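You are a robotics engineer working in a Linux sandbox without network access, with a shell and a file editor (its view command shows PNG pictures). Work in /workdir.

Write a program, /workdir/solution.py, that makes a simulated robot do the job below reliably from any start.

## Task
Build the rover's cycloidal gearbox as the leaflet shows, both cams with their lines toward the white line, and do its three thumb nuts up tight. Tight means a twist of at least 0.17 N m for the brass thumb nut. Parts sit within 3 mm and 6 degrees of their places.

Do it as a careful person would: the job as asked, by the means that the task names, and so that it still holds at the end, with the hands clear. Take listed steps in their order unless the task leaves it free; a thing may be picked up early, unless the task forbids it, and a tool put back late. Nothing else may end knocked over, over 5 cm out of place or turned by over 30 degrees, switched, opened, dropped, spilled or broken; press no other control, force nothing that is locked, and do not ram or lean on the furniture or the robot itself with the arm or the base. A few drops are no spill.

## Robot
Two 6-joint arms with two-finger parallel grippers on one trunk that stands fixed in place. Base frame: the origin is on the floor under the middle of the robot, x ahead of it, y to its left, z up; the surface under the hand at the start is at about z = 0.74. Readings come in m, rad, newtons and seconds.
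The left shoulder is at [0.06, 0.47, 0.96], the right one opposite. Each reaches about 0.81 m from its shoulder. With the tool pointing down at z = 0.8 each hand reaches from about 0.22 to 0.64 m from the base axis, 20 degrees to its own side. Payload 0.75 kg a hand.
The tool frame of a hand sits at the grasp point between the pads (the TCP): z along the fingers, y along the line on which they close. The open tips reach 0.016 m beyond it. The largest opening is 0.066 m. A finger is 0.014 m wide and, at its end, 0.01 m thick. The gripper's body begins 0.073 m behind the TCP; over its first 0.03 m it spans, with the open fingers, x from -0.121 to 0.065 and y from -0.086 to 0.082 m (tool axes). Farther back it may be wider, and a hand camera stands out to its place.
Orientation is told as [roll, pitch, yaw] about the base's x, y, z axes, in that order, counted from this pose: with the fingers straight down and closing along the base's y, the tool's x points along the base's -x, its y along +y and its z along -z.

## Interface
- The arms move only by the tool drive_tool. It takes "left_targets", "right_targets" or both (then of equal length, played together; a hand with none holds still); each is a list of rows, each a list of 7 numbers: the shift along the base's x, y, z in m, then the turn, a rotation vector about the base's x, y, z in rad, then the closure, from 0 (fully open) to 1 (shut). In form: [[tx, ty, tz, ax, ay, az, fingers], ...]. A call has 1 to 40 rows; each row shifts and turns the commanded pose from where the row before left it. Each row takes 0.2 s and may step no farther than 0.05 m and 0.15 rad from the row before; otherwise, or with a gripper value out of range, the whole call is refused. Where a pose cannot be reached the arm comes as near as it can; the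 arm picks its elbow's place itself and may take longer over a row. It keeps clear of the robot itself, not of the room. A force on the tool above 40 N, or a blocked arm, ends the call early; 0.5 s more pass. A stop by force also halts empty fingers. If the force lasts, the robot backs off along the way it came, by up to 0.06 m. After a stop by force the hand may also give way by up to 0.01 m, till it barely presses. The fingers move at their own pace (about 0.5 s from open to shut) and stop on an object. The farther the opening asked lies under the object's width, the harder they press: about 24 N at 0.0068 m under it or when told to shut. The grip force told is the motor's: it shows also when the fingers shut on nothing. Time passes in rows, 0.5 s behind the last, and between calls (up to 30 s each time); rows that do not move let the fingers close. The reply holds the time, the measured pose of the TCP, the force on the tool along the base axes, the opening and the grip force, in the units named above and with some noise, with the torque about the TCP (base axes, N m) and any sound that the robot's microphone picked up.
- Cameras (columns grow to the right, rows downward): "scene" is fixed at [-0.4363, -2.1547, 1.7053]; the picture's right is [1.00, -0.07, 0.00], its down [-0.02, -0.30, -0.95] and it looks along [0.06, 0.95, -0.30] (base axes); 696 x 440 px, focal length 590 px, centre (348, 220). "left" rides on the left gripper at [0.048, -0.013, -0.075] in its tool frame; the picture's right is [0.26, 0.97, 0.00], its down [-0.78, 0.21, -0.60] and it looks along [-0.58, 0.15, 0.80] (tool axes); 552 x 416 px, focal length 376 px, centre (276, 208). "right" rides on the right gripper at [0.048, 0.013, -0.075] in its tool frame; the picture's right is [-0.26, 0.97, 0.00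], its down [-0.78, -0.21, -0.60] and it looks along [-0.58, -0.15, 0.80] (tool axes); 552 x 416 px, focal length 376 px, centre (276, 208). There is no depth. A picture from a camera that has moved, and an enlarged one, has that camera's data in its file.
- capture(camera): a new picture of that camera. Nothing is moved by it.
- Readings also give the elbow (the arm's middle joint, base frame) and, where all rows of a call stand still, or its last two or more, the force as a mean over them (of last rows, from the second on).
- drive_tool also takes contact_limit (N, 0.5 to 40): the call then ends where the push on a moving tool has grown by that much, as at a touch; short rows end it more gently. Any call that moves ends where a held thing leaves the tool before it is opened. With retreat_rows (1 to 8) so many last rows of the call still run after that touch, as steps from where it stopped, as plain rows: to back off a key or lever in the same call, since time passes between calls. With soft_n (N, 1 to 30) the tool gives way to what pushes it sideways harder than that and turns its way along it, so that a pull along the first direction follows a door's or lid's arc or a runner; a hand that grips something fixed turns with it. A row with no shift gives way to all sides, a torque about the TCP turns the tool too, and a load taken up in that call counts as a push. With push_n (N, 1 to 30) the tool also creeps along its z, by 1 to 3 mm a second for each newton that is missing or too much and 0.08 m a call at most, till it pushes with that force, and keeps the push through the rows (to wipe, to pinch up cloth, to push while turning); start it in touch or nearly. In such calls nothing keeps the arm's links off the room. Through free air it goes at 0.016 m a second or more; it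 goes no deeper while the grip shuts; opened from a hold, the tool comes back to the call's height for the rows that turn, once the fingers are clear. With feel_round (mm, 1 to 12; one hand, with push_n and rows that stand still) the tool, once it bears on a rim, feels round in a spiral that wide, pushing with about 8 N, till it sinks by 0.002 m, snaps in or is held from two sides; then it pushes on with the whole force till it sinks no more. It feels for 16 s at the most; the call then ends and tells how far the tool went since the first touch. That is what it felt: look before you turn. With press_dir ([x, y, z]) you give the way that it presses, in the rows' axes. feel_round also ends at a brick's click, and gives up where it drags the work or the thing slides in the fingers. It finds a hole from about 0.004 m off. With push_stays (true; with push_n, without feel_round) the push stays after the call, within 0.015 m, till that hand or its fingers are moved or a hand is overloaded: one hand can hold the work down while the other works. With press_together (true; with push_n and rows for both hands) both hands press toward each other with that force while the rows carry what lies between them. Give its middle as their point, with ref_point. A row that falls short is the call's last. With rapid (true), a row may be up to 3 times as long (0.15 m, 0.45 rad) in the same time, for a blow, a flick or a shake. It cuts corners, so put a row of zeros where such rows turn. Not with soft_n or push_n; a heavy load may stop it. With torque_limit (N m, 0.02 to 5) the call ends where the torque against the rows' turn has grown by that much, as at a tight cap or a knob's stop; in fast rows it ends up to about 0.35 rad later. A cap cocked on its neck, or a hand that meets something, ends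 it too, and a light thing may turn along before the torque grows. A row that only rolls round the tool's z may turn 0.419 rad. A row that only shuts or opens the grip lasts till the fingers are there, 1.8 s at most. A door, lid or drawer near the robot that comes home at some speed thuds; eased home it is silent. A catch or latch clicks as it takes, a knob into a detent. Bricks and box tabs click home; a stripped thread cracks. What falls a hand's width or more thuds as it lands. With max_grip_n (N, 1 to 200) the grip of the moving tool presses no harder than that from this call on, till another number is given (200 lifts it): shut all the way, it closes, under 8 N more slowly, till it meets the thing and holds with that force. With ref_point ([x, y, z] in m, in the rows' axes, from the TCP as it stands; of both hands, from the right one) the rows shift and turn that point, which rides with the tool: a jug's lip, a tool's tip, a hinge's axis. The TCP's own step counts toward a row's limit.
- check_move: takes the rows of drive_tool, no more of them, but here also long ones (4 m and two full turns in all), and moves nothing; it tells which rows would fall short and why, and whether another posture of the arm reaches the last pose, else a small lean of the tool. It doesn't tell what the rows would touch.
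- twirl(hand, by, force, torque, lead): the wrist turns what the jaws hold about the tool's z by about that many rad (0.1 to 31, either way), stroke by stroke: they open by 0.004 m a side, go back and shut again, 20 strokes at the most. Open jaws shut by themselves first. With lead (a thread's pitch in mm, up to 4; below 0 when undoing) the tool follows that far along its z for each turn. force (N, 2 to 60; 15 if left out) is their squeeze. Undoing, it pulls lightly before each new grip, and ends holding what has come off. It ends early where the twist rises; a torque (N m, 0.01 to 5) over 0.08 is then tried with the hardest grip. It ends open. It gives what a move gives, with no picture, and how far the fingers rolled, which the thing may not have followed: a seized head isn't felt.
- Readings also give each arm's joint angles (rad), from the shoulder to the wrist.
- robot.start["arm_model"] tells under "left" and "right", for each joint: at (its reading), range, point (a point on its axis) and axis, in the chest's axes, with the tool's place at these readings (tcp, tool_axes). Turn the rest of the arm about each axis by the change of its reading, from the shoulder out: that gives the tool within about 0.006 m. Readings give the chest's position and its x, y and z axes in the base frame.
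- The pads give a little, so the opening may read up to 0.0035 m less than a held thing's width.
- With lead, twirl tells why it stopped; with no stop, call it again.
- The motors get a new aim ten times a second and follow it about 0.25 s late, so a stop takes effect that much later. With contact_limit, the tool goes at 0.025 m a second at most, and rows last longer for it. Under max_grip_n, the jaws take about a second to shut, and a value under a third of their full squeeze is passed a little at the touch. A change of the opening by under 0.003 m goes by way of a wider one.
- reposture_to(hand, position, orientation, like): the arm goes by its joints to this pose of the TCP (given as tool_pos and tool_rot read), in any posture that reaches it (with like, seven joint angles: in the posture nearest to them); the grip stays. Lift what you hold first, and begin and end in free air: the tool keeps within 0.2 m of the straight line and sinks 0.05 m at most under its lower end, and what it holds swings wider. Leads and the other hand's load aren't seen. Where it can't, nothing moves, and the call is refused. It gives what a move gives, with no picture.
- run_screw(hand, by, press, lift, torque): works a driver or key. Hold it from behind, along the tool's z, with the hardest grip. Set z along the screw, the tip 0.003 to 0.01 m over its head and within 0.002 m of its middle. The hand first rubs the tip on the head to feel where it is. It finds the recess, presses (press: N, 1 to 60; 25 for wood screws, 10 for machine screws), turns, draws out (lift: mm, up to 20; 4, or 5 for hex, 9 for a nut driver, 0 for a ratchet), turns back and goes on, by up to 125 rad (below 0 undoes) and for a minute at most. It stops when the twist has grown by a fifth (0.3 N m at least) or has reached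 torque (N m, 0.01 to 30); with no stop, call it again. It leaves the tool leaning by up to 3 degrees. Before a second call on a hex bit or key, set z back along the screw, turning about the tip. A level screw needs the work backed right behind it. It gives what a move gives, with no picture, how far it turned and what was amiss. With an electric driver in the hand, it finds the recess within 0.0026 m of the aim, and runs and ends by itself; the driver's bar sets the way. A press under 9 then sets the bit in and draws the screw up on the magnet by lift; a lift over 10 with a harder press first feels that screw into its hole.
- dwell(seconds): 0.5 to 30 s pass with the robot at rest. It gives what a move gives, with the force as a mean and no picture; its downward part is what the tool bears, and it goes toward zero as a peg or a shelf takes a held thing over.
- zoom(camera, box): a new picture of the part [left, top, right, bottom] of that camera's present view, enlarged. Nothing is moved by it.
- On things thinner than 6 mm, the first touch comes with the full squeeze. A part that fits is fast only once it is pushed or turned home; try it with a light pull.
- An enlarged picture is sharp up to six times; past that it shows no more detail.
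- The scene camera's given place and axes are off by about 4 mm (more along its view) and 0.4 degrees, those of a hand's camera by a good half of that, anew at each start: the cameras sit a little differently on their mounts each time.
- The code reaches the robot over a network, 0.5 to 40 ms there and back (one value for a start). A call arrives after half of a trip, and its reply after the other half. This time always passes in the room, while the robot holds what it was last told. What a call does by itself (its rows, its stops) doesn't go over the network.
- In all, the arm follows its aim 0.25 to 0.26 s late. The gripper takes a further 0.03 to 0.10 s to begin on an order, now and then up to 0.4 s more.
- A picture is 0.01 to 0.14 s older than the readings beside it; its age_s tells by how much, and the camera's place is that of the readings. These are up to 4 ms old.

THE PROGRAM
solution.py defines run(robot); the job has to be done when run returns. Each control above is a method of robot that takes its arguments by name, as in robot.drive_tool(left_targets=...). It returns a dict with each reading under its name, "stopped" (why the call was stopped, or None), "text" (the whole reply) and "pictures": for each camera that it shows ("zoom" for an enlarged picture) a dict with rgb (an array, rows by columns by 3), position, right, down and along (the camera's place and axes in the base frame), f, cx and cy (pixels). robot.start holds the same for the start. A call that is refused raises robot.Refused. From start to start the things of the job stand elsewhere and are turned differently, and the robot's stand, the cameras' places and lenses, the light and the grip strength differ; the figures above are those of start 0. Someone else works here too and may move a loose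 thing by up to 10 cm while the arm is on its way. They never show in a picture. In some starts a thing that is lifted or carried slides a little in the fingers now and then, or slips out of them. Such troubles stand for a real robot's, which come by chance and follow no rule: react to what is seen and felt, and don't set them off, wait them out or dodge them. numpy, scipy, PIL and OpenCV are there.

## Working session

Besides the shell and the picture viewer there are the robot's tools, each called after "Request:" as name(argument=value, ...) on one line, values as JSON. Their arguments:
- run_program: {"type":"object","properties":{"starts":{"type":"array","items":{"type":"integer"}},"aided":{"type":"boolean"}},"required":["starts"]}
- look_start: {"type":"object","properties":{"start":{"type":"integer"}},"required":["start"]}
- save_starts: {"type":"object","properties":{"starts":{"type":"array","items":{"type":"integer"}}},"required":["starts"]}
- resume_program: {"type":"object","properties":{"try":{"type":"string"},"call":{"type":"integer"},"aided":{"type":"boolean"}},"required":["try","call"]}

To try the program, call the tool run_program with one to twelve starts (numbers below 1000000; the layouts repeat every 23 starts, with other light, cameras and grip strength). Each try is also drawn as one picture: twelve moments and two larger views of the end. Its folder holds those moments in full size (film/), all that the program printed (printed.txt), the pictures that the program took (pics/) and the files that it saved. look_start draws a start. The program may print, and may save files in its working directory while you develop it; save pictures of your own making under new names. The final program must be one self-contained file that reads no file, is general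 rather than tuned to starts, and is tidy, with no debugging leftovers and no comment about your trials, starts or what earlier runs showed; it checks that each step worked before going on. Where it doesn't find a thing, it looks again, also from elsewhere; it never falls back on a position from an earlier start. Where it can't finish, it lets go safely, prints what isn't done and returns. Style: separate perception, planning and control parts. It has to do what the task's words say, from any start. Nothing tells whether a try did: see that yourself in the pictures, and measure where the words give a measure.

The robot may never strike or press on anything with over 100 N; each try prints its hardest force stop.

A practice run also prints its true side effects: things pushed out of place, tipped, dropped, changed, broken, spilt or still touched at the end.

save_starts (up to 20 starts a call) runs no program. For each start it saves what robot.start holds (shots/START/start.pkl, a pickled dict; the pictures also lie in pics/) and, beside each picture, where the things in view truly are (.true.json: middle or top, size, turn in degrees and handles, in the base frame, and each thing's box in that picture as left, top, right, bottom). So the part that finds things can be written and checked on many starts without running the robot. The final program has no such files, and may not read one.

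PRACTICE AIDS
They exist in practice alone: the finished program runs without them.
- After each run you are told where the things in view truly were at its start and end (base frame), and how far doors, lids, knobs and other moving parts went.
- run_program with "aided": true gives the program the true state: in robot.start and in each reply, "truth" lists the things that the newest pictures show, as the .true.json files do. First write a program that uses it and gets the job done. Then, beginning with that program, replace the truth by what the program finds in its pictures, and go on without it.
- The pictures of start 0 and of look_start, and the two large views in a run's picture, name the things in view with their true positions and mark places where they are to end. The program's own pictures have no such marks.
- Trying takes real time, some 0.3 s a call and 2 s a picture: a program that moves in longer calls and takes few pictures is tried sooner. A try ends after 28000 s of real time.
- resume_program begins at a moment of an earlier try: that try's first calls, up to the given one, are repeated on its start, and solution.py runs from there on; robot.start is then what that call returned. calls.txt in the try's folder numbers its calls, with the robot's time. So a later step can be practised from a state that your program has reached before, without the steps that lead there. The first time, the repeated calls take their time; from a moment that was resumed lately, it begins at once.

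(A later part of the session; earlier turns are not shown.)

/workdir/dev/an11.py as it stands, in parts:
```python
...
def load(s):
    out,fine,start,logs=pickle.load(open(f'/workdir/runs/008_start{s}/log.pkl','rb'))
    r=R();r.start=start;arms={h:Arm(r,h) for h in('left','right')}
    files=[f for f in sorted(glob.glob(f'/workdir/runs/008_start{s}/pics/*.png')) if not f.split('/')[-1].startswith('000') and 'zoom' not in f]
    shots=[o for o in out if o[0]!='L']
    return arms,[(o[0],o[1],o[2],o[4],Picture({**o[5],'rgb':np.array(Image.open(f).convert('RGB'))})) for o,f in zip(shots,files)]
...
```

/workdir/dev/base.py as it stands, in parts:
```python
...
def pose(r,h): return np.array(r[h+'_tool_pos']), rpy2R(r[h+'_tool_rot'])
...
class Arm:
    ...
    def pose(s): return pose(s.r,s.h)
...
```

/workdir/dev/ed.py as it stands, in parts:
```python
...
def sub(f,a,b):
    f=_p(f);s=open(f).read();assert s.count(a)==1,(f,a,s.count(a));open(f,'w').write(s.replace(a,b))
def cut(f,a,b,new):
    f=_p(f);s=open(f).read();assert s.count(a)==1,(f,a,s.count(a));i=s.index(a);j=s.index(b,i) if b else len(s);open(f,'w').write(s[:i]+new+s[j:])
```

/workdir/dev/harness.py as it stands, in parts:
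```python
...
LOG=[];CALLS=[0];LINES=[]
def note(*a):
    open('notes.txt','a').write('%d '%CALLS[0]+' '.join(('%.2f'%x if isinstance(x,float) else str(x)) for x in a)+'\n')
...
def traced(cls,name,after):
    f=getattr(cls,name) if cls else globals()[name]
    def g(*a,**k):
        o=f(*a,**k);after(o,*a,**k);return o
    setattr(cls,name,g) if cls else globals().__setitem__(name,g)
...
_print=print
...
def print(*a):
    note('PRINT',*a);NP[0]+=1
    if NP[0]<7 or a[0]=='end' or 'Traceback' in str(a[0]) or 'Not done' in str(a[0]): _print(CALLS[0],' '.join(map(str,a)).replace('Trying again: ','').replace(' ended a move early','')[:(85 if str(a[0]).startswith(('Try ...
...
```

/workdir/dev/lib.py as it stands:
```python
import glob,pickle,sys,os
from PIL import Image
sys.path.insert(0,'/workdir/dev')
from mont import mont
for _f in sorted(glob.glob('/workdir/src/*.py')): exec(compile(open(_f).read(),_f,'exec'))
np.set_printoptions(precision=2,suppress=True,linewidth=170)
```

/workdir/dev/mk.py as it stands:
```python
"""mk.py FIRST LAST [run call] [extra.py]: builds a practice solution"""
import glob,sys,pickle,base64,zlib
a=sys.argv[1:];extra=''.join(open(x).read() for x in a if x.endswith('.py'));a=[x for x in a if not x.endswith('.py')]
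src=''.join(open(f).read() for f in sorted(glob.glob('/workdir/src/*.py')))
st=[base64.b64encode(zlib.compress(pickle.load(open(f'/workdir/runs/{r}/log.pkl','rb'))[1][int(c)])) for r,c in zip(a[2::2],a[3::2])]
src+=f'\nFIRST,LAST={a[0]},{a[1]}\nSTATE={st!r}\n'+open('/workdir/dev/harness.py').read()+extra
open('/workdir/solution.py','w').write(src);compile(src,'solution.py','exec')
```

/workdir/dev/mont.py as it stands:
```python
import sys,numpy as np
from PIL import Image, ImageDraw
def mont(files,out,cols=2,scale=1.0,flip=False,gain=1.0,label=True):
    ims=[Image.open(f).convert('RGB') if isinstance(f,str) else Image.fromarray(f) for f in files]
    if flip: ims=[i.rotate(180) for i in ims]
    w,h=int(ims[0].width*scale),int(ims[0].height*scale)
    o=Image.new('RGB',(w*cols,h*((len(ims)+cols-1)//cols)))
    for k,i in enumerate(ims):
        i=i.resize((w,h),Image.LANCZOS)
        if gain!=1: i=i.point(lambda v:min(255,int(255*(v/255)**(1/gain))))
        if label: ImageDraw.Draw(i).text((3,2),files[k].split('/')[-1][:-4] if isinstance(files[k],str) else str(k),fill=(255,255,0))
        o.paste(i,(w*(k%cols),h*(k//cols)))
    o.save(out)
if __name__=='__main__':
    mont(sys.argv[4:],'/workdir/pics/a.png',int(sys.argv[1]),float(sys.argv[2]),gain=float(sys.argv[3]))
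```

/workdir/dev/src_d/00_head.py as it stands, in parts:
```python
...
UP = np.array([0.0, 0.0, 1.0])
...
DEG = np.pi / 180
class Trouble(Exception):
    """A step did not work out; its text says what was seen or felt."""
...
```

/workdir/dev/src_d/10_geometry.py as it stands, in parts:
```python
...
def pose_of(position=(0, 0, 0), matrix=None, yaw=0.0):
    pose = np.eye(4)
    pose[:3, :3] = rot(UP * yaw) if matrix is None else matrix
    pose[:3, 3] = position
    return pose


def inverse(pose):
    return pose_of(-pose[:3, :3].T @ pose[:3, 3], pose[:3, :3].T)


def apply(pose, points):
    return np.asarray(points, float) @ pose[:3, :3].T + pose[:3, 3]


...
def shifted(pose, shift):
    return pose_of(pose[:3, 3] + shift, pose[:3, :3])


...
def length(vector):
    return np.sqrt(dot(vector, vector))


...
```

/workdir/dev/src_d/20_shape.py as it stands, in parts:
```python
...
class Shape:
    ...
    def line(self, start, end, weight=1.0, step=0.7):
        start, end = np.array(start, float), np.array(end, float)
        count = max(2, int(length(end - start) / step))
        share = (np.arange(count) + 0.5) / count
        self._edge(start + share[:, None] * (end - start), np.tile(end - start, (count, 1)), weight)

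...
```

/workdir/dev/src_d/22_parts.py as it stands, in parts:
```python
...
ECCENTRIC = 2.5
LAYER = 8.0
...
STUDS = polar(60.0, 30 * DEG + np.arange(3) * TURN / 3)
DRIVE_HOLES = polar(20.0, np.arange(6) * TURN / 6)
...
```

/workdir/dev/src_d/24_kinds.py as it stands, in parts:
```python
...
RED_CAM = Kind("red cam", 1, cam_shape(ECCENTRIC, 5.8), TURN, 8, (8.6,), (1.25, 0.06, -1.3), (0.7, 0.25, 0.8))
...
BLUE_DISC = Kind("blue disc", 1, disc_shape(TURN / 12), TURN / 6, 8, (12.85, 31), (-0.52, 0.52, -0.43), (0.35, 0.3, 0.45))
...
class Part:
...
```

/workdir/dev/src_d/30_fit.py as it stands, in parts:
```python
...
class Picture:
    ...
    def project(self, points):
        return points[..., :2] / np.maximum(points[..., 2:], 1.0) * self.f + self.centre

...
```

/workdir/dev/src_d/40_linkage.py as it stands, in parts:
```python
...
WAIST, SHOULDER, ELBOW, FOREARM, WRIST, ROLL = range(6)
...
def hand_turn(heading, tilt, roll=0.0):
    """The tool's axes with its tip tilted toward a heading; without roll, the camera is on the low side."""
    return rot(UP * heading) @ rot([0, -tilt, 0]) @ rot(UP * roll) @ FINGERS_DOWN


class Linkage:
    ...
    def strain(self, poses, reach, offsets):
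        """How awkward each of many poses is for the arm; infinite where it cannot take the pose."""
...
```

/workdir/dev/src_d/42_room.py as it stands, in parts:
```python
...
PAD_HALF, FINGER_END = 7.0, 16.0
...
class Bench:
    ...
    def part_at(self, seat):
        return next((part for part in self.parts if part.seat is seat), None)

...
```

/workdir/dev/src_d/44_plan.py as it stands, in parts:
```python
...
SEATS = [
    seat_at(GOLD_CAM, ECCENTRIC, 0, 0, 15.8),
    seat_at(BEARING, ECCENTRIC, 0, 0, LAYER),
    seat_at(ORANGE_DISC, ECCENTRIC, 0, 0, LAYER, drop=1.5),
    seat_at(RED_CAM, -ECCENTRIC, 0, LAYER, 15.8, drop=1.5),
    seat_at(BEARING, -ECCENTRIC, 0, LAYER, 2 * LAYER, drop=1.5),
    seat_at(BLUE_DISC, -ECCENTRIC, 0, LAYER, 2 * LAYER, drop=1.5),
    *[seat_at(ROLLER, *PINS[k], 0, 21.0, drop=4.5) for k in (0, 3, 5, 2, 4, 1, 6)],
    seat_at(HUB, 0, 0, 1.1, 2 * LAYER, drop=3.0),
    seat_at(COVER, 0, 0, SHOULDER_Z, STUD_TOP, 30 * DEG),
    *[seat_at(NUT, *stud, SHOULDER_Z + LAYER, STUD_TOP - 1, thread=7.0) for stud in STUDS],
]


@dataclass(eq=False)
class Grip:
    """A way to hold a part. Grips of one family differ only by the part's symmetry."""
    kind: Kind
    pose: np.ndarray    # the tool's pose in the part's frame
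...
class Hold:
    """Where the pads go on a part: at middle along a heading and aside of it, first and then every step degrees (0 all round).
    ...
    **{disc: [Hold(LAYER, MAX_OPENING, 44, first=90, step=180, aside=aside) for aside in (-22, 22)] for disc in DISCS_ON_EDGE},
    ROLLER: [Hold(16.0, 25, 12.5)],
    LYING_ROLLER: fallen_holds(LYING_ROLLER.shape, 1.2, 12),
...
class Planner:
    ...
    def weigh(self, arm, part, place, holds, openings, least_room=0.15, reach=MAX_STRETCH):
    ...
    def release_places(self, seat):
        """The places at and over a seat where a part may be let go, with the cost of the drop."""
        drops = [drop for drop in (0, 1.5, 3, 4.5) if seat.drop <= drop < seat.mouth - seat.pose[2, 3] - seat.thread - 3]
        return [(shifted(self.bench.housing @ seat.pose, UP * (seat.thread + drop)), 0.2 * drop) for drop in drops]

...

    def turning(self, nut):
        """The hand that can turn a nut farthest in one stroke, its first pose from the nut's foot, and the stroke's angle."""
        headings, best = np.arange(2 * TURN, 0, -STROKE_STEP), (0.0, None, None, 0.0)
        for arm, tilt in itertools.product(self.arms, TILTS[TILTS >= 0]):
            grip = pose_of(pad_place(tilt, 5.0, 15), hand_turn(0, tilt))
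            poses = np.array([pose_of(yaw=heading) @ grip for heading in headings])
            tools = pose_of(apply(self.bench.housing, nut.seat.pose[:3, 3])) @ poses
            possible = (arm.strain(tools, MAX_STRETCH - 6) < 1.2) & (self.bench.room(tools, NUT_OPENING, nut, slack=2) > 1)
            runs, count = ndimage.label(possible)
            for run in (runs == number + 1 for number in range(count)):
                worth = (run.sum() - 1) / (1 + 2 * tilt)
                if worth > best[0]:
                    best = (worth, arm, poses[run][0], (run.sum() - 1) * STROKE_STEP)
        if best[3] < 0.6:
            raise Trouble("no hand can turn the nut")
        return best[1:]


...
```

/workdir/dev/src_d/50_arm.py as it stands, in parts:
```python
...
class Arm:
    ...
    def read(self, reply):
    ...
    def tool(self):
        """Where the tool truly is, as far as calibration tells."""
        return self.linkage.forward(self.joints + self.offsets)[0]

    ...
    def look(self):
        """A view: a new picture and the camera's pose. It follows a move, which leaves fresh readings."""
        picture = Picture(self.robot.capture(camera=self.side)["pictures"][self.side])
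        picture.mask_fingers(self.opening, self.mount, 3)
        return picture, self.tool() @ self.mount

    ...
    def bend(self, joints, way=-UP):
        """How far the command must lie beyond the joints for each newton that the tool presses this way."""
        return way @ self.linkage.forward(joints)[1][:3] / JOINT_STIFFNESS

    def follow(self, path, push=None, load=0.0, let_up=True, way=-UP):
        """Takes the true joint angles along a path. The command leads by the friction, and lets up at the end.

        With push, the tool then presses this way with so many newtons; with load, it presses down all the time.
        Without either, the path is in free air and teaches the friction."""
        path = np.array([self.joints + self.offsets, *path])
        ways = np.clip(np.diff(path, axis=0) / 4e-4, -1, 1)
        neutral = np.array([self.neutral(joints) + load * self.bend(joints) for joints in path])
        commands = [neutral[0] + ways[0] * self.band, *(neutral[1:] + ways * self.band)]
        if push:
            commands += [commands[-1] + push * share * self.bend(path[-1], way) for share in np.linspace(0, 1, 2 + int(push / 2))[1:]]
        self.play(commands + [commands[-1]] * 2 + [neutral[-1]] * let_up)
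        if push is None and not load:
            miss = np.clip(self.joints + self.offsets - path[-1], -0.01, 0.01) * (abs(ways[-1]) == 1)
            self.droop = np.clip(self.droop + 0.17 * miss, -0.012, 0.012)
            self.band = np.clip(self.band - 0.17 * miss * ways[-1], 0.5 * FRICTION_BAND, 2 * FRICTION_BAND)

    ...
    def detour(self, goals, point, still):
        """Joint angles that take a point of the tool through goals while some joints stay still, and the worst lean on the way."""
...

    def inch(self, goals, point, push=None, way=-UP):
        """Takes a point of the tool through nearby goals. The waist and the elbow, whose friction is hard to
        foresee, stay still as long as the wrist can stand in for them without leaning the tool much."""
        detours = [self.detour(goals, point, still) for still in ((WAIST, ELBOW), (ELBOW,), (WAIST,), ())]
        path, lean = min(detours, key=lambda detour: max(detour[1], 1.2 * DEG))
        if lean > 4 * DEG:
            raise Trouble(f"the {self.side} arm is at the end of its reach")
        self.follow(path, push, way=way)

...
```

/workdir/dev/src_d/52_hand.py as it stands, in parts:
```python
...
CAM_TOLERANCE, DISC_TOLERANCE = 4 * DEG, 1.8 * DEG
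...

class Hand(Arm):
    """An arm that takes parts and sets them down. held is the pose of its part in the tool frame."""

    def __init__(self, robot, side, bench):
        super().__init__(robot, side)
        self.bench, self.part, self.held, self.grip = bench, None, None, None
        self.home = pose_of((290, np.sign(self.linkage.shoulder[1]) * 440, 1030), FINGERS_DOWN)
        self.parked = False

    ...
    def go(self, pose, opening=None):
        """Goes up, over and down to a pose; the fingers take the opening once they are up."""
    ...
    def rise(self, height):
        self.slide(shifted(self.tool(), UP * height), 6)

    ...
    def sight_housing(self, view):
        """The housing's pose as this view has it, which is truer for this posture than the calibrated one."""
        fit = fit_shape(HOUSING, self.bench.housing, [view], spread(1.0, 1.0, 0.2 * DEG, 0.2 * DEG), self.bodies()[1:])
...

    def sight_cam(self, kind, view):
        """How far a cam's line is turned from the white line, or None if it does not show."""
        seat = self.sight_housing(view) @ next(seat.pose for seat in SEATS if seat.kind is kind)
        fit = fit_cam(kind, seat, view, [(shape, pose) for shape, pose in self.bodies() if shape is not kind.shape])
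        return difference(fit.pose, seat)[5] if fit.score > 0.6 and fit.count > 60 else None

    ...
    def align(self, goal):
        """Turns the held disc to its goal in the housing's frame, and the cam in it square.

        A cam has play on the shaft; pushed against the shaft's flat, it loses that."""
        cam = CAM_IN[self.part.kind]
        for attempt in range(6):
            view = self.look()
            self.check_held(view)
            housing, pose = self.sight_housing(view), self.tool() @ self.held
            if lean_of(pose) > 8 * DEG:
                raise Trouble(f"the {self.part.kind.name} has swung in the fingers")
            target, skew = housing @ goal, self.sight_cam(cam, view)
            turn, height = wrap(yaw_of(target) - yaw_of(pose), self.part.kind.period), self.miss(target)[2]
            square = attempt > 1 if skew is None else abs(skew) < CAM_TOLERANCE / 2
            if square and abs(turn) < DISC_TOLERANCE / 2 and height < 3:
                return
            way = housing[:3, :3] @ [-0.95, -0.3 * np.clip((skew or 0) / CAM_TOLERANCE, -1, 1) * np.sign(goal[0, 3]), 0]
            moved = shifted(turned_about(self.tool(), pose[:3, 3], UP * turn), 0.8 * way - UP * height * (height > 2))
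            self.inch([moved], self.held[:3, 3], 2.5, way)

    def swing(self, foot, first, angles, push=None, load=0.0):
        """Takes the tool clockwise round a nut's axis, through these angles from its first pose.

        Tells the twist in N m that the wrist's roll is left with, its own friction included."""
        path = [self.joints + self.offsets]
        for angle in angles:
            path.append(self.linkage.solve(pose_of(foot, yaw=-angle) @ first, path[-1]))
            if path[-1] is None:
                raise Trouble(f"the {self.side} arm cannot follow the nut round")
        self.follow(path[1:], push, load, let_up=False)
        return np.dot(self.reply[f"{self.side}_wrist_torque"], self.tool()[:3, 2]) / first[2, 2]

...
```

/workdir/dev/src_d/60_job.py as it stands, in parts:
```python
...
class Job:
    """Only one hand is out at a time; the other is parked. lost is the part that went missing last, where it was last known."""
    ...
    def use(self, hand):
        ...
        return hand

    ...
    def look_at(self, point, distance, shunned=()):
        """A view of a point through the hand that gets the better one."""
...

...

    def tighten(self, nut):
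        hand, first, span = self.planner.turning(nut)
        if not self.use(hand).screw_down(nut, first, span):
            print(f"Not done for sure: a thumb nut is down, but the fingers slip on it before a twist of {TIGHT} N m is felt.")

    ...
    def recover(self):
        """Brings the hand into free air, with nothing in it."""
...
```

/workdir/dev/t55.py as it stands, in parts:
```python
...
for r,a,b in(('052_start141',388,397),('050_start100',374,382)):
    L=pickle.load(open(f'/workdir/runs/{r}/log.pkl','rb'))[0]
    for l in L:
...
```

```bash
cd /workdir && cat dev/x16.py; cat dev/ed.py; grep -h " sink" runs/052*/notes.txt | wc -l; python - <<'EOF'
import glob,re,numpy as np
z=[]
for f in glob.glob('/workdir/runs/05[02]*/notes.txt'):
    k=None
    for l in open(f):
        w=l.replace('[',' ').replace(']',' ').split()
        if len(w)>2 and w[1]=='MOVE': k=w[2]
        if len(w)>4 and w[1]=='sink' and k=='roller': z.append(float(w[4]))
print(len(z),np.percentile(z,[0,2,5,10,25,50,75,95,100]))
EOF
sed -n 1,186p src/22_parts.py | grep -n "def cam_shape" -A22; grep -n "def roller_shape" -A8 src/22_parts.py;  grep -n "def disc_shape" -B14 -A16 src/22_parts.py
```

```text
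RNG=[]
def tip_hub(job):
    P=job.planner;part=job.bench.loose(HUB)[0];rng=RNG[0]
    move=P.any_grip(part);hand=job.reach(move);hand.take(move)
    spots=job.bench.free_spots(part);spots=spots[length(spots-hand.linkage.shoulder[:2])<520];spots=spots[np.argsort(P.crowding(part,spots))[:6]]
    for _ in range(400):
        s=spots[rng.integers(len(spots))];T=pose_of((*s,TABLE_Z+22),yaw=rng.uniform(0,TURN))@pose_of(matrix=rot(np.r_[polar(rng.uniform(58,75)*DEG,rng.uniform(0,TURN)),0]))@pose_of(yaw=rng.uniform(0,TURN))@inverse(hand.held)
        if np.isfinite(hand.strain(T)) and np.isfinite(hand.strain(hand.raised(T))) and job.bench.room(T[None],50,part)[0]>1: break
    else: raise Trouble('no tip pose')
    hand.go(T);hand.set_opening(50);job.lose(part,hand.tool());hand.part=None;hand.withdraw();note('TIPPED')
def fill(job,seat):
    if not RNG: RNG.append(np.random.default_rng(int(job.bench.housing[0,3]*77)))
    try: tip_hub(job)
    except Trouble as t: print('tip failed',t);job.recover();return
    seat=next(s for s in SEATS if s.kind is HUB);seq=[]
    for _ in range(8):
        try:
            lost,job.lost=job.lost,None
            if lost: job.look_for(HUB,lost.pose[:2,3])
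            p=job.bench.loose(HUB)
            if p and p[0].kind is HUB and not lost:
                if not job.hand.locate(p[0],job.look_at(p[0].pose[:3,3],200),14): job.lose(p[0],p[0].pose);seq.append('?');continue
            seq.append(p[0].kind.name[:1] if p else '-')
            if not p or p[0].kind is HUB: break
            job.fetch(seat)
        except Trouble as t: seq.append(str(t)[:50]);job.planner.failures.append(job.hand.tool());job.recover()
    _print('seq',seq)
Job.fill=fill
def _p(f): return '/workdir/'+(f if f.endswith('.py') else 'src/'+f+'.py')
def sub(f,a,b):
    f=_p(f);s=open(f).read();assert s.count(a)==1,(f,a,s.count(a));open(f,'w').write(s.replace(a,b))
def cut(f,a,b,new):
    f=_p(f);s=open(f).read();assert s.count(a)==1,(f,a,s.count(a));i=s.index(a);j=s.index(b,i) if b else len(s);open(f,'w').write(s[:i]+new+s[j:])
151
140 [-4.43   -3.4116 -2.5655 -1.591  -1.0325 -0.145   0.7425  1.361   1.48  ]
59:def cam_shape(hole_x, line_from):
60-    shape, hole = Shape(8.7, 0.1), d_outline(4.3, 2.82, hole_x)
61-    shape.solid((shape.r < 8.5) & ~ndimage.binary_dilation(shape.within(hole), iterations=3), 0, LAYER)
62-    shape.circle(8.6, LAYER, step=0.5)
63-    shape.circle(8.6, 0, step=0.5)
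64-    shape.barrel(8.6, 0, LAYER)
65-    shape.curve(hole, LAYER)
66-    shape.polygon(bar(line_from, 8.15, 0.8), LAYER + 0.1, step=0.5)
67-    return shape
68-
69-
70-def bearing_shape():
71-    shape = Shape(12.7, 0.1)
72-    shape.solid((shape.r < 12.45) & (shape.r > 9.0), 0.8, LAYER - 0.85)
73-    shape.solid((shape.r < 11.7) & (shape.r > 9.8), 0, LAYER)
74-    for radius, z, weight in ((12.55, 7.15, 0.6), (12.55, 0.7, 0.6), (10.0, 8, 1), (11.45, 8, 1), (8.87, 7.2, 0.6), (8.87, 0.8, 0.6)):
75-        shape.circle(radius, z, weight=weight, step=0.6)
76-    shape.barrel(12.55, 0.8, 7.2)
77-    return shape
78-
79-
80-def disc_shape(valley):
81-    """A six-lobed cycloid with a valley at this angle; the drive holes begin on x."""
97:def roller_shape():
98-    shape = Shape(8.1, 0.1)
99-    shape.solid((shape.r < 7.9) & (shape.r > 3.4), 1.4, 20.5)
100-    shape.solid((shape.r < 6.4) & (shape.r > 4.4), 0, 22)
101-    for radius, z, weight in ((8, 20.5, 1), (8, 1.4, 1), (6.5, 22, 0.6), (4.3, 22, 0.6), (3.3, 21, 1.3)):
102-        shape.circle(radius, z, weight=weight, step=0.5)
103-    shape.barrel(8, 1.5, 20.5)
104-    return shape
105-
66-    shape.polygon(bar(line_from, 8.15, 0.8), LAYER + 0.1, step=0.5)
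67-    return shape
68-
69-
70-def bearing_shape():
71-    shape = Shape(12.7, 0.1)
72-    shape.solid((shape.r < 12.45) & (shape.r > 9.0), 0.8, LAYER - 0.85)
73-    shape.solid((shape.r < 11.7) & (shape.r > 9.8), 0, LAYER)
74-    for radius, z, weight in ((12.55, 7.15, 0.6), (12.55, 0.7, 0.6), (10.0, 8, 1), (11.45, 8, 1), (8.87, 7.2, 0.6), (8.87, 0.8, 0.6)):
75-        shape.circle(radius, z, weight=weight, step=0.6)
76-    shape.barrel(12.55, 0.8, 7.2)
77-    return shape
78-
79-
80:def disc_shape(valley):
81-    """A six-lobed cycloid with a valley at this angle; the drive holes begin on x."""
82-    t = np.linspace(0, TURN, 264, endpoint=False)
83-    path, normal = 38 * np.exp(1j * t) - ECCENTRIC * np.exp(7j * t), 38 * np.exp(1j * t) - 7 * ECCENTRIC * np.exp(7j * t)
84-    rim = (path - 8.4 * normal / abs(normal)) * np.exp(1j * valley)
85-    shape, outline = Shape(32.2, 0.15), np.c_[rim.real, rim.imag]
86-    body = shape.within(outline) & (shape.r > 13.0)
87-    for z in (0, LAYER):
88-        shape.curve(outline, z)
89-        shape.circle(12.85, z)
90-        for at in DRIVE_HOLES:
91-            shape.circle(5.4, z, at, 1 if z else 0.5)
92-            body &= np.hypot(shape.x - at[0], shape.y - at[1]) > 5.55
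93-    shape.solid(body, 0, LAYER)
94-    return shape
95-
96-
```

```bash
cd /workdir/dev && python - <<'EOF'
from ed import *
sub('44_plan','0, 21.0, drop=4.5)','0, 21.0, drop=6.5)')
sub('44_plan','ROLLER: [Hold(16.0, 25, 12.5)]','ROLLER: [Hold(16.0, 25, 14)]')
sub('44_plan','''        drops = [drop for drop in (0, 1.5, 3, 4.5) if seat.drop <= drop < seat.mouth - seat.pose[2, 3] - seat.thread - 3]
''','''        drops = [seat.drop] + [drop for drop in (1.5, 3, 4.5) if seat.drop < drop < seat.mouth - seat.pose[2, 3] - seat.thread - 3]
''')
sub('44_plan','''    def turning(self, nut):''','''    def dragging(self, cam):
        """The hand that best gets a corner of its shut fingers onto a seated cam, and its pose from that corner in the housing's axes."""
        corners = np.array([(x, y, FINGER_END) for x in (-PAD_HALF, PAD_HALF) for y in (-10, 10)])
        turns = [hand_turn(heading * DEG, tilt * DEG, roll * DEG) for heading in range(0, 360, 15) for tilt in (22, 32) for roll in (-135, -45, 45, 135)]
        holds = np.array([pose_of(-min(corners @ turn.T, key=lambda corner: corner[2]), turn) for turn in turns])
        place = self.bench.housing @ shifted(cam.seat.pose, UP * (LAYER + 3))
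        costs = np.array([self.weigh(arm, cam, place, holds, 0, 1) for arm in self.arms])
        if not np.isfinite(costs.min()):
            raise Trouble(f"no finger gets to the {cam.kind.name}")
        arm, hold = np.unravel_index(costs.argmin(), costs.shape)
        return self.arms[arm], holds[hold]

    def turning(self, nut):''')
sub('50_arm','''With push, the tool then presses this way with so many newtons; with load, it presses down all the time.''','''With push, the tool then presses this way with so many newtons; with load, it does so all the time.''')
sub('50_arm','load * self.bend(joints) for','load * self.bend(joints, way) for')
sub('50_arm','''    def inch(self, goals, point, push=None, way=-UP):''','''    def inch(self, goals, point, push=None, way=-UP, load=0.0, give=1.2 * DEG):''')
sub('50_arm','''without leaning the tool much."""''','''without leaning the tool by more than give."""''')
sub('50_arm','''max(detour[1], 1.2 * DEG))
        if lean > 4 * DEG:''','''max(detour[1], give))
        if lean > give + 2.8 * DEG:''')
sub('50_arm','self.follow(path, push, way=way)','self.follow(path, push, load, way=way)')
sub('52_hand','''    def swing(self, foot''','''    def drag(self, hold, start, end, force=2.0):
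        """Draws a corner of the shut fingers lightly from one point of the housing's frame to another; hold is the tool's pose from it."""
        corner, way = inverse(hold)[:3, 3], (end - start) / length(end - start)
        self.go(self.bench.housing @ shifted(hold, start + UP * 7), 0)
        housing = self.sight_housing(self.look())

        def through(points, **options):
            self.inch([housing @ shifted(hold, point) for point in points], corner, 0, give=4 * DEG, **options)
            return apply(inverse(housing) @ self.tool(), corner)

        for _ in range(4):
            if length((through(start + np.outer((3, 2), UP)) - start)[:2]) < 1:
                break
        here = through(start + np.outer((1, 0, -1), UP))
        for more in (1, 1.3, 1.7):
            here = through(np.linspace(here, end - UP, 7)[1:], way=housing[:3, :3] @ (0.7 * way - 0.7 * UP), load=force * more)
            if (end - here) @ way < 1.5:
                break
        self.rise(25)

    def swing(self, foot''')
EOF
cat > x17.py <<'EOF'
def true_yaws(reply):
    return {t['name'][:4]:round((t['yaw']+120)%60-30) for t in reply.get('truth') or [] if t['name'] in('gold cam','red cam','blue lobed disc','orange lobed disc') and t['centre'][2]>0.79}
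def peek(job,zoom=True):
    H=job.bench.housing;P=apply(H,UP*16);view=job.look_at(P,150);h=job.hand;out=true_yaws(LOG[-2][4]);s=h.sight_cam(RED_CAM,view)
    if zoom:
        u=view[0].project(apply(inverse(view[1]),P));r=h.robot.zoom(camera=h.side,box=[int(u[0]-46),int(u[1]-35),int(u[0]+46),int(u[1]+35)]);out.update(true_yaws(r))
    return '%s/%s g%s b%s'%(out.get('red '),s if s is None else round(s/DEG),out.get('gold'),out.get('blue'))
_sb=Job.stand_back
def stand_back(job):
    cam=job.bench.part_at(SEATS[3]);res=[peek(job)]
    for k in range(4):
        try:
            hand,hold=job.planner.dragging(cam);sg=1-2*(k%2)
            job.use(hand).drag(hold,np.array([-7,-3.*sg,16]),np.array([-7,3.*sg,16]));res.append('S '+peek(job,False))
            note('SQUARE',hand.side,hold[:3,2])
            job.use(hand).drag(hold,np.array([8,0.,16]),np.array([0.,0,16]));res.append('> '+peek(job))
            job.planner.failures.append(job.bench.housing@shifted(hold,UP*16))
        except Trouble as t: res.append(str(t));job.recover()
    _print(' | '.join(res));_sb(job)
Job.stand_back=stand_back
EOF
python mk.py 0 6 x17.py
```

```text
(no output)
```

Request:
run_program(starts=[175,174,177,179], aided=true)

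```text
start 175: the program ran to its end; ended at 579 s after 321 calls; force stops 0; side effects: none; picture: runs/054_start175/film.png
truly, at the start (base frame, m): orange lobed disc middle [0.425, -0.031, 0.744], turned -14.0 degrees; ball bearing middle [0.632, -0.404, 0.744], turned 70.0 degrees; blue lobed disc middle [0.535, -0.491, 0.744], turned -45.0 degrees; white roller middle [0.385, -0.349, 0.751], turned -15.0 degrees; white roller middle [0.392, -0.164, 0.751], turned 25.0 degrees; white roller middle [0.404, -0.304, 0.751], turned 56.0 degrees; output hub middle [0.633, 0.016, 0.763], turned -12.0 degrees; green gearbox cover middle [0.388, -0.509, 0.744], turned -77.0 degrees; brass thumb nut middle [0.454, -0.153, 0.748], turned -82.0 degrees; brass thumb nut middle [0.628, -0.227, 0.748], turned -34.0 degrees
truly, at the end (base frame, m): gold cam middle [0.5, -0.302, 0.8], turned -89.0 degrees; ball bearing middle [0.5, -0.297, 0.808], turned 77.0 degrees; orange lobed disc middle [0.5, -0.303, 0.8], turned 90.0 degrees; red cam middle [0.5, -0.297, 0.808], turned -89.0 degrees; ball bearing middle [0.5, -0.302, 0.8], turned 17.0 degrees; blue lobed disc middle [0.5, -0.297, 0.808], turned 30.0 degrees; white roller middle [0.385, -0.349, 0.751], turned -15.0 degrees; white roller middle [0.51, 0.087, 0.751], turned 147.0 degrees; white roller middle [0.392, -0.164, 0.751], turned 25.0 degrees; white roller middle [0.404, -0.304, 0.751], turned 56.0 degrees; output hub middle [0.633, 0.016, 0.763], turned -12.0 degrees; green gearbox cover middle [0.388, -0.509, 0.744], turned -77.0 degrees; brass thumb nut middle [0.454, -0.153, 0.748], turned -82.0 degrees; brass thumb nut middle [0.628, -0.227, 0.748], turned -34.0 degrees
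93 18 parts [ 500.6  -305.43]
2/1 g1 b0 | S 2/1 g1 b0 | > 1/1 g0 b0 | S 2/2 g0 b0 | > 2/2 g0 b0 | S 0/-1 g0 b0 | > 0/-2 g0 b0 | S 1/2 g1 b0 | > 1/1 g1 b0
321 end 578.7 cpu 86 MB 288

start 174: the program ran to its end; ended at 716 s after 374 calls; force stops 0; side effects: none; picture: runs/054_start174/film.png
truly, at the start (base frame, m): gold cam middle [0.349, -0.13, 0.744], turned 153.0 degrees; ball bearing middle [0.392, 0.408, 0.744], turned -20.0 degrees; orange lobed disc middle [0.487, 0.412, 0.744], turned -10.0 degrees; ball bearing middle [0.474, -0.093, 0.744], turned -76.0 degrees; blue lobed disc middle [0.575, 0.065, 0.744], turned 112.0 degrees; white roller middle [0.55, 0.353, 0.751], turned 82.0 degrees; white roller middle [0.561, 0.147, 0.751], turned -49.0 degrees; white roller middle [0.526, 0.214, 0.751], turned 60.0 degrees; white roller middle [0.464, 0.289, 0.751], turned -107.0 degrees; white roller middle [0.463, 0.228, 0.751], turned 142.0 degrees; output hub middle [0.355, 0.48, 0.763], turned 149.0 degrees; green gearbox cover middle [0.456, -0.256, 0.744], turned 66.0 degrees; brass thumb nut middle [0.343, 0.277, 0.748], turned -22.0 degrees; brass thumb nut middle [0.554, -0.046, 0.748], turned -54.0 degrees
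truly, at the end (base frame, m): gold cam middle [0.45, 0.098, 0.8], turned -89.0 degrees; ball bearing middle [0.45, 0.098, 0.8], turned -23.0 degrees; orange lobed disc middle [0.45, 0.098, 0.8], turned -151.0 degrees; red cam middle [0.45, 0.103, 0.808], turned -87.0 degrees; ball bearing middle [0.45, 0.103, 0.808], turned -59.0 degrees; blue lobed disc middle [0.451, 0.102, 0.808], turned 30.0 degrees; output hub middle [0.355, 0.48, 0.763], turned 149.0 degrees; green gearbox cover middle [0.456, -0.256, 0.744], turned 66.0 degrees; brass thumb nut middle [0.554, -0.046, 0.748], turned -54.0 degrees
100 18 parts [450.36 103.71]
-4/-2 gNone b0 | S -8/-7 gNone b-1 | > -1/1 g-1 b0 | S 0/0 g0 b0 | > 0/1 g0 b0 | S -4/-2 g0 b0 | > 0/-1 g0 b0 | S 2/2 g1 b0 | > 3/4 g1 b0
374 end 716.5 cpu 133 MB 361

start 177: the program ran to its end; ended at 851 s after 410 calls; force stops 0; side effects: none; picture: runs/054_start177/film.png
truly, at the start (base frame, m): gold cam middle [0.375, -0.047, 0.744], turned 46.0 degrees; ball bearing middle [0.501, 0.263, 0.744], turned -5.0 degrees; orange lobed disc middle [0.634, -0.103, 0.744], turned -98.0 degrees; red cam middle [0.487, -0.211, 0.744], turned -75.0 degrees; ball bearing middle [0.369, -0.15, 0.744], turned -92.0 degrees; blue lobed disc middle [0.369, -0.232, 0.744], turned -106.0 degrees; white roller middle [0.463, 0.141, 0.751], turned 60.0 degrees; white roller middle [0.378, 0.091, 0.751], turned -142.0 degrees; white roller middle [0.499, 0.089, 0.751], turned 128.0 degrees; white roller middle [0.471, 0.357, 0.751], turned 175.0 degrees; white roller middle [0.347, 0.037, 0.751], turned -160.0 degrees; white roller middle [0.541, 0.081, 0.751], turned -33.0 degrees; white roller middle [0.422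, 0.097, 0.751], turned 81.0 degrees; output hub middle [0.525, 0.156, 0.763], turned 86.0 degrees; green gearbox cover middle [0.593, -0.324, 0.744], turned 51.0 degrees; brass thumb nut middle [0.418, 0.253, 0.748], turned 161.0 degrees
truly, at the end (base frame, m): gold cam middle [0.5, -0.053, 0.8], turned -84.0 degrees; ball bearing middle [0.499, -0.048, 0.808], turned 65.0 degrees; orange lobed disc middle [0.499, -0.052, 0.8], turned -149.0 degrees; red cam middle [0.5, -0.048, 0.808], turned -84.0 degrees; ball bearing middle [0.5, -0.052, 0.8], turned -90.0 degrees; blue lobed disc middle [0.5, -0.047, 0.808], turned 29.0 degrees; output hub middle [0.525, 0.156, 0.763], turned 86.0 degrees; green gearbox cover middle [0.593, -0.324, 0.744], turned 51.0 degrees; brass thumb nut middle [0.558, -0.2, 0.748], turned 176.0 degrees
104 18 parts [494.43 -42.21]
1/-1 gNone b0 | S 1/0 gNone b0 | > 1/-1 g2 b-1 | S 10/13 g5 b0 | > 7/7 g5 b-1 | S 7/9 g5 b-1 | > 9/11 g5 b-1 | S 10/9 g7 b-1 | > 6/5 g6 b-1
410 end 850.9 cpu 175 MB 341

start 179: the program ran to its end; ended at 666 s after 342 calls; force stops 0; side effects: none; picture: runs/054_start179/film.png
truly, at the start (base frame, m): gold cam middle [0.408, -0.2, 0.744], turned -92.0 degrees; ball bearing middle [0.447, 0.265, 0.744], turned 127.0 degrees; orange lobed disc middle [0.302, 0.357, 0.744], turned -172.0 degrees; red cam middle [0.256, -0.105, 0.744], turned 120.0 degrees; ball bearing middle [0.395, -0.279, 0.744], turned -176.0 degrees; blue lobed disc middle [0.322, -0.254, 0.744], turned 98.0 degrees; white roller middle [0.442, 0.079, 0.751], turned -90.0 degrees; white roller middle [0.398, 0.078, 0.751], turned 17.0 degrees; white roller middle [0.517, 0.092, 0.751], turned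 -132.0 degrees; white roller middle [0.568, 0.23, 0.751], turned -35.0 degrees; white roller middle [0.439, 0.178, 0.751], turned -162.0 degrees; white roller middle [0.35, 0.22, 0.751], turned -157.0 degrees; output hub middle [0.308, 0.098, 0.763], turned 97.0 degrees; green gearbox cover middle [0.353, -0.414, 0.744], turned 84.0 degrees; brass thumb nut middle [0.513, 0.162, 0.748], turned 152.0 degrees; gearbox leaflet middle [0.7, 0.047, 0.873], turned -89.0 degrees
truly, at the end (base frame, m): ball bearing middle [0.4, -0.048, 0.808], turned 91.0 degrees; orange lobed disc middle [0.399, -0.052, 0.8], turned -90.0 degrees; red cam middle [0.4, -0.047, 0.808], turned -86.0 degrees; ball bearing middle [0.4, -0.052, 0.8], turned -147.0 degrees; blue lobed disc middle [0.4, -0.048, 0.808], turned 90.0 degrees; output hub middle [0.308, 0.098, 0.763], turned 97.0 degrees; green gearbox cover middle [0.353, -0.414, 0.744], turned 84.0 degrees
94 18 parts [403.07 -53.97]
0/0 g-1 b-1 | S 0/1 g-1 b0 | > -1/1 g-1 b0 | S 1/-1 g1 b0 | > 1/0 g1 b0 | S 1/1 g1 b0 | > 2/3 g1 b0 | S 5/6 g1 b0 | > 4/5 g1 b0
342 end 666.5 cpu 99 MB 303
```

```bash
cd /workdir; cat > dev/t56.py <<'EOF'
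from lib import *
for r in sorted(glob.glob(f'/workdir/runs/{sys.argv[1]}*')):
    L=pickle.load(open(r+'/log.pkl','rb'))[0];N=open(r+'/notes.txt').read().splitlines();T={}
    for l in L:
        if l[0]=='call': T[l[1]]=' '.join('%s%d'%(t['name'][0],(t['yaw']+120)%60-30) for t in l[4].get('truth') or [] if t['name'] in('red cam','gold cam') and t['centre'][2]>0.79)
    on=False;print(r[-8:])
    for l in N:
        w=l.replace('[',' ').replace(']',' ').split()
        if w[1]=='SQUARE': on=True;s=w[2][0]+' '+' '.join(w[3:])+':'
        elif w[1]=='LOOKAT' and on: on=False;print('  ',s)
        elif on and w[1]=='inch': x,y,z=map(float,w[2:5]);s+=' (%.1f %.1f %.1f %s)'%(-y,x,z,T[int(w[0])])
EOF
cd dev; python t56.py 054 | cut -c1-230
```

```text
start174
   l 0.26 0.26 -0.93: (-0.2 -0.5 -1.5 r-8) (-0.2 0.1 0.1 r-8) (-4.6 3.6 -0.3 r-1)
   l 0.26 0.26 -0.93: (-1.4 -1.1 -1.2 g0 r0) (0.0 0.8 -0.4 g0 r0) (-0.4 -0.3 -0.5 g0 r0) (-5.4 3.4 0.2 g0 r0)
   l 0.32 0.19 -0.93: (0.3 -0.5 1.1 g0 r-4) (-0.1 -1.0 0.9 g0 r-4) (-4.5 2.2 -0.2 g0 r0)
   l 0.19 0.32 -0.93: (0.4 -0.1 -0.0 g1 r2) (0.6 0.6 1.7 g1 r2) (-3.8 1.6 -0.7 g1 r2)
start175
   r 0.1 -0.36 -0.93: (1.0 -1.2 -0.2 g1 r2) (0.4 0.1 -1.1 g1 r2) (-0.1 -0.2 0.0 g1 r0) (2.0 0.2 -0.3 g1 r1) (1.6 0.3 -0.1 g1 r1) (-21.0 -5.6 0.1 g0 r1)
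   r 0.1 -0.36 -0.93: (-0.1 -0.3 0.5 g0 r2) (0.2 -0.9 0.8 g0 r2) (-9.6 -2.1 0.3 g0 r2)
   r 0. 0.37 -0.93: (-0.8 0.1 1.0 g0 r0) (0.7 -0.5 -0.4 g0 r0) (2.1 -1.0 -0.4 g0 r0) (2.0 -1.1 -0.3 g0 r0) (1.9 -1.1 -0.3 g0 r0)
   r -0.26 0.26 -0.93: (0.1 -0.6 0.3 g1 r1) (-0.3 0.7 0.7 g1 r1) (-6.2 -2.5 0.1 g1 r1)
start177
   r -0.26 0.26 -0.93: (0.1 0.4 0.3 r1) (0.3 -0.5 -0.7 r1) (-5.0 -3.9 -0.5 r1)
   r -0.26 0.26 -0.93: (0.2 0.4 -0.2 g5 r10) (-0.2 0.6 0.0 g5 r10) (-5.5 -3.5 -0.2 g4 r7)
   l 0.37 0.37 -0.85: (0.5 0.1 0.6 g5 r7) (1.2 0.4 3.4 g5 r7) (-4.0 3.3 -1.4 g5 r9)
   r -0.19 0.32 -0.93: (-0.5 0.6 1.4 g7 r10) (-0.3 0.2 2.1 g7 r10) (-4.7 -5.4 -0.7 g6 r6)
start179
   l 0.46 0.26 -0.85: (-0.2 -0.0 1.4 g-1 r0) (-0.7 -0.1 0.0 g-1 r0) (-1.9 0.6 -0.5 g-1 r-1)
   r -0.26 0.26 -0.93: (0.9 0.1 -1.1 g1 r1) (0.1 0.1 0.1 g1 r2) (2.7 -0.7 -0.4 g1 r1) (2.6 -0.7 -0.4 g1 r1) (-7.8 -7.3 0.4 g1 r1)
   l 0.46 0.26 -0.85: (0.6 0.1 0.7 g1 r1) (0.2 0.8 0.6 g1 r1) (-2.7 3.4 -1.0 g1 r2)
   r -0.19 0.32 -0.93: (1.3 -1.0 -1.9 g1 r5) (0.8 -0.5 -1.6 g1 r5) (0.6 -0.9 0.1 g1 r5) (-1.6 -2.0 0.0 g1 r4)
```

```bash
cd /workdir/dev && grep -n "DRIVE_HOLES =" ../src/*.py && python - <<'EOF'
from ed import *
s=open('/workdir/src/52_hand.py').read();old=s[s.index('    def drag(self'):s.index('    def swing(self')]
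cut('52_hand','    def drag(self','    def swing(self','''    def nudge(self, hold, skew):
        """Hooks a corner of the shut fingers into a hole of the blue disc, and draws that and the red cam in it against the shaft's flat.

        hold is the tool's pose from the corner, in the housing's axes."""
        corner = inverse(hold)[:3, 3]
        self.go(self.bench.housing @ shifted(hold, HOOK_HOLE + UP * 7), 0)
        housing = self.sight_housing(self.look())
        above = housing @ shifted(hold, HOOK_HOLE + UP * 2)
        for _ in range(3):
            self.inch([shifted(above, UP), above], corner, 0)
            if length((apply(self.tool(), corner) - apply(above, corner))[:2]) < 1.2:
                break
        path = [housing @ shifted(hold, HOOK_HOLE + (x, 0, z)) for x, z in ((0, 0.5), (-1, -1.2), (-2.5, -2.2), (-4, -2.4), (-5.5, -2.4))]
        self.inch(path, corner, 2.5, housing[:3, :3] @ squaring_way(RED_CAM, skew), 2.5 * DEG)
        self.rise(25)

''')
sub('52_hand','''            way = housing[:3, :3] @ [-0.95, -0.3 * np.clip((skew or 0) / CAM_TOLERANCE, -1, 1) * np.sign(goal[0, 3]), 0]
''','''            way = housing[:3, :3] @ squaring_way(cam, skew or 0)
''')
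sub('52_hand','''class Hand(Arm):''','''def squaring_way(cam, skew):
    """The way in the housing's frame in which a push on its disc squares a skewed cam."""
    return np.array([-0.95, -0.3 * np.clip(skew / CAM_TOLERANCE, -1, 1) * np.sign(seat_of(cam).pose[0, 3]), 0])


class Hand(Arm):''')
sub('52_hand','next(seat.pose for seat in SEATS if seat.kind is kind)','seat_of(kind).pose')
sub('44_plan','''for stud in STUDS],
]
''','''for stud in STUDS],
]
HOOK_HOLE = np.array([DRIVE_HOLES[0][0] - ECCENTRIC, 0, 2 * LAYER])


def seat_of(kind):
    return next(seat for seat in SEATS if seat.kind is kind)
''')
cut('44_plan','    def dragging(self','    def turning(self','''    def nudging(self, disc):
        """The hand that best hooks a corner of its shut fingers into the blue disc, and its pose from that corner in the housing's axes.

        The corner hooks best when the fingers point away from where they pull."""
        corners = np.array([(x, y, FINGER_END) for x in (-PAD_HALF, PAD_HALF) for y in (-10, 10)])
        turns = [hand_turn(heading * DEG, tilt * DEG, roll * DEG) for heading in range(0, 360, 15) for tilt in (30, 40) for roll in (-135, -45, 45, 135)]
        holds = np.array([pose_of(-min(corners @ turn.T, key=lambda corner: corner[2]), turn) for turn in turns])
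        place = self.bench.housing @ pose_of(HOOK_HOLE)
        costs = np.array([self.weigh(arm, disc, place, holds, 0, 1) for arm in self.arms]) - 5 * holds[:, 0, 2]
        if not np.isfinite(costs.min()):
            raise Trouble(f"no finger gets to the {disc.kind.name}")
        arm, hold = np.unravel_index(costs.argmin(), costs.shape)
        return self.arms[arm], holds[hold]

''')
sub('50_arm','''with load, it does so all the time.''','''with load, it presses down all the time.''')
sub('50_arm','load * self.bend(joints, way) for','load * self.bend(joints) for')
sub('50_arm','way=-UP, load=0.0, give=','way=-UP, give=')
sub('50_arm','self.follow(path, push, load, way=way)','self.follow(path, push, way=way)')
sub('60_job','''    def tighten(self, nut):''','''    def square_red_cam(self):
        """Looks whether the red cam has been jogged since its disc went on, and nudges it back."""
        disc, cameras = self.bench.part_at(seat_of(BLUE_DISC)), []
        for _ in range(8):
            view = self.look_at(disc.pose[:3, 3], 150, cameras[-1:])
            skew = self.hand.sight_cam(RED_CAM, view)
            if skew is None:
                cameras.append(view[1])
            elif abs(skew) < CAM_TOLERANCE:
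                return
            else:
                hand, hold = self.planner.nudging(disc)
                self.use(hand).nudge(hold, skew)
                self.planner.failures.append(hand.tool())
        print("Not done for sure: the red cam's line is not seen to point straight at the white line.")

    def tighten(self, nut):''')
open('/workdir/dev/x17.py','w').write('''
def old_drag(self,hold,start,end,force):
    corner,way=inverse(hold)[:3,3],(end-start)/length(end-start)
    self.go(self.bench.housing@shifted(hold,start+UP*7),0);housing=self.sight_housing(self.look())
    def through(points,way=-UP,load=0):
        goals=[housing@shifted(hold,p) for p in points];path,lean=min([self.detour(goals,corner,s) for s in((WAIST,ELBOW),(ELBOW,),(WAIST,),())],key=lambda d:max(d[1],4*DEG))
        self.follow(path,load,way=way);return apply(inverse(housing)@self.tool(),corner)
    for _ in range(3):
        if length((through(start+np.outer((3,2),UP))-start)[:2])<1: break
    here=through(start+np.outer((1,0,-1,-2),UP));through(np.linspace(here,end-2*UP,7)[1:],housing[:3,:3]@(0.7*way-0.7*UP),force);self.rise(25)
SEQ=[]
def true_yaws():
    r=next(l[4] for l in LOG[::-1] if l[0]=='call')
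    return {t['name'][:4]:round((t['yaw']+120)%60-30) for t in r.get('truth') or [] if t['name'] in('gold cam','red cam','blue lobed disc','orange lobed disc') and t['centre'][2]>0.79}
def _sc(o,h,k,v):
    t=true_yaws();SEQ.append('%s/%s,g%s'%(t.get('red '),o if o is None else round(o/DEG),t.get('gold','')))
traced(Hand,'sight_cam',_sc)
_nu=Hand.nudge
def nudge(h,hold,skew): note('SQUARE',h.side,hold[:3,2]);_nu(h,hold,skew)
Hand.nudge=nudge
_sb=Job.stand_back
def stand_back(job):
    disc=job.bench.part_at(SEATS[5]);SEQ.clear();job.square_red_cam();SEQ.append('|');sg=1
    for k in range(4):
        try:
            job.planner.failures.clear();hand,hold=job.planner.nudging(disc)
            for _ in range(3):
                sg=-sg;old_drag(job.use(hand),hold,np.array([-7,-3.5*sg,16]),np.array([-7,4.*sg,16]),1.5)
                if abs(true_yaws().get('red ',0))>4: break
            job.square_red_cam();SEQ.append('|')
        except Trouble as t: SEQ.append(str(t));job.recover()
    _print(' '.join(SEQ));_sb(job)
Job.stand_back=stand_back
''')
EOF
python mk.py 0 13 x17.py; cat > t57.py <<'EOF'
from lk import *
import inspect
src=open('/workdir/dev/harness.py').read()
import types
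for r in ('052_start139','052_start140','052_start141','052_start144','052_start147','054_start175','054_start174'):
    st=pickle.load(open(f'/workdir/runs/{r}/log.pkl','rb'))[1];s=pickle.loads(st[max(st)])
    robot=types.SimpleNamespace(start=s['start']);job=Job(robot);job.bench.housing=s['housing']
    for h,d in zip(job.hands,s['hands']): vars(h).update(d)
    job.bench.parts=[Part(x.kind,s['housing']@x.pose,seat=x) for x in SEATS[:13]]
    h,hold=job.planner.nudging(job.bench.parts[5]);print(r,s['housing'][:2,3],h.side,hold[:3,2],h.strain(s['housing']@shifted(hold,HOOK_HOLE)))
EOF
python t57.py
```

```text
../src/22_parts.py:6:DRIVE_HOLES = polar(20.0, np.arange(6) * TURN / 6)
052_start139 [500.97  -4.54] left [ 0.62  0.17 -0.77] 0.15180294250218115
052_start140 [397.07 -93.72] left [ 0.62  0.17 -0.77] 0.06121423960299961
052_start141 [ 498.43 -106.22] right [ 0.45  0.45 -0.77] 0.2267903387999688
052_start144 [400.26   1.06] left [ 0.64  0.   -0.77] 0.2900368087561642
052_start147 [497.57  50.6 ] left [ 0.64  0.   -0.77] 0.24511464465831692
054_start175 [ 500.6  -305.43] right [ 0.64  0.   -0.77] 0.13153008062180724
054_start174 [450.36 103.71] left [ 0.64  0.   -0.77] 0.3456368998682505
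```

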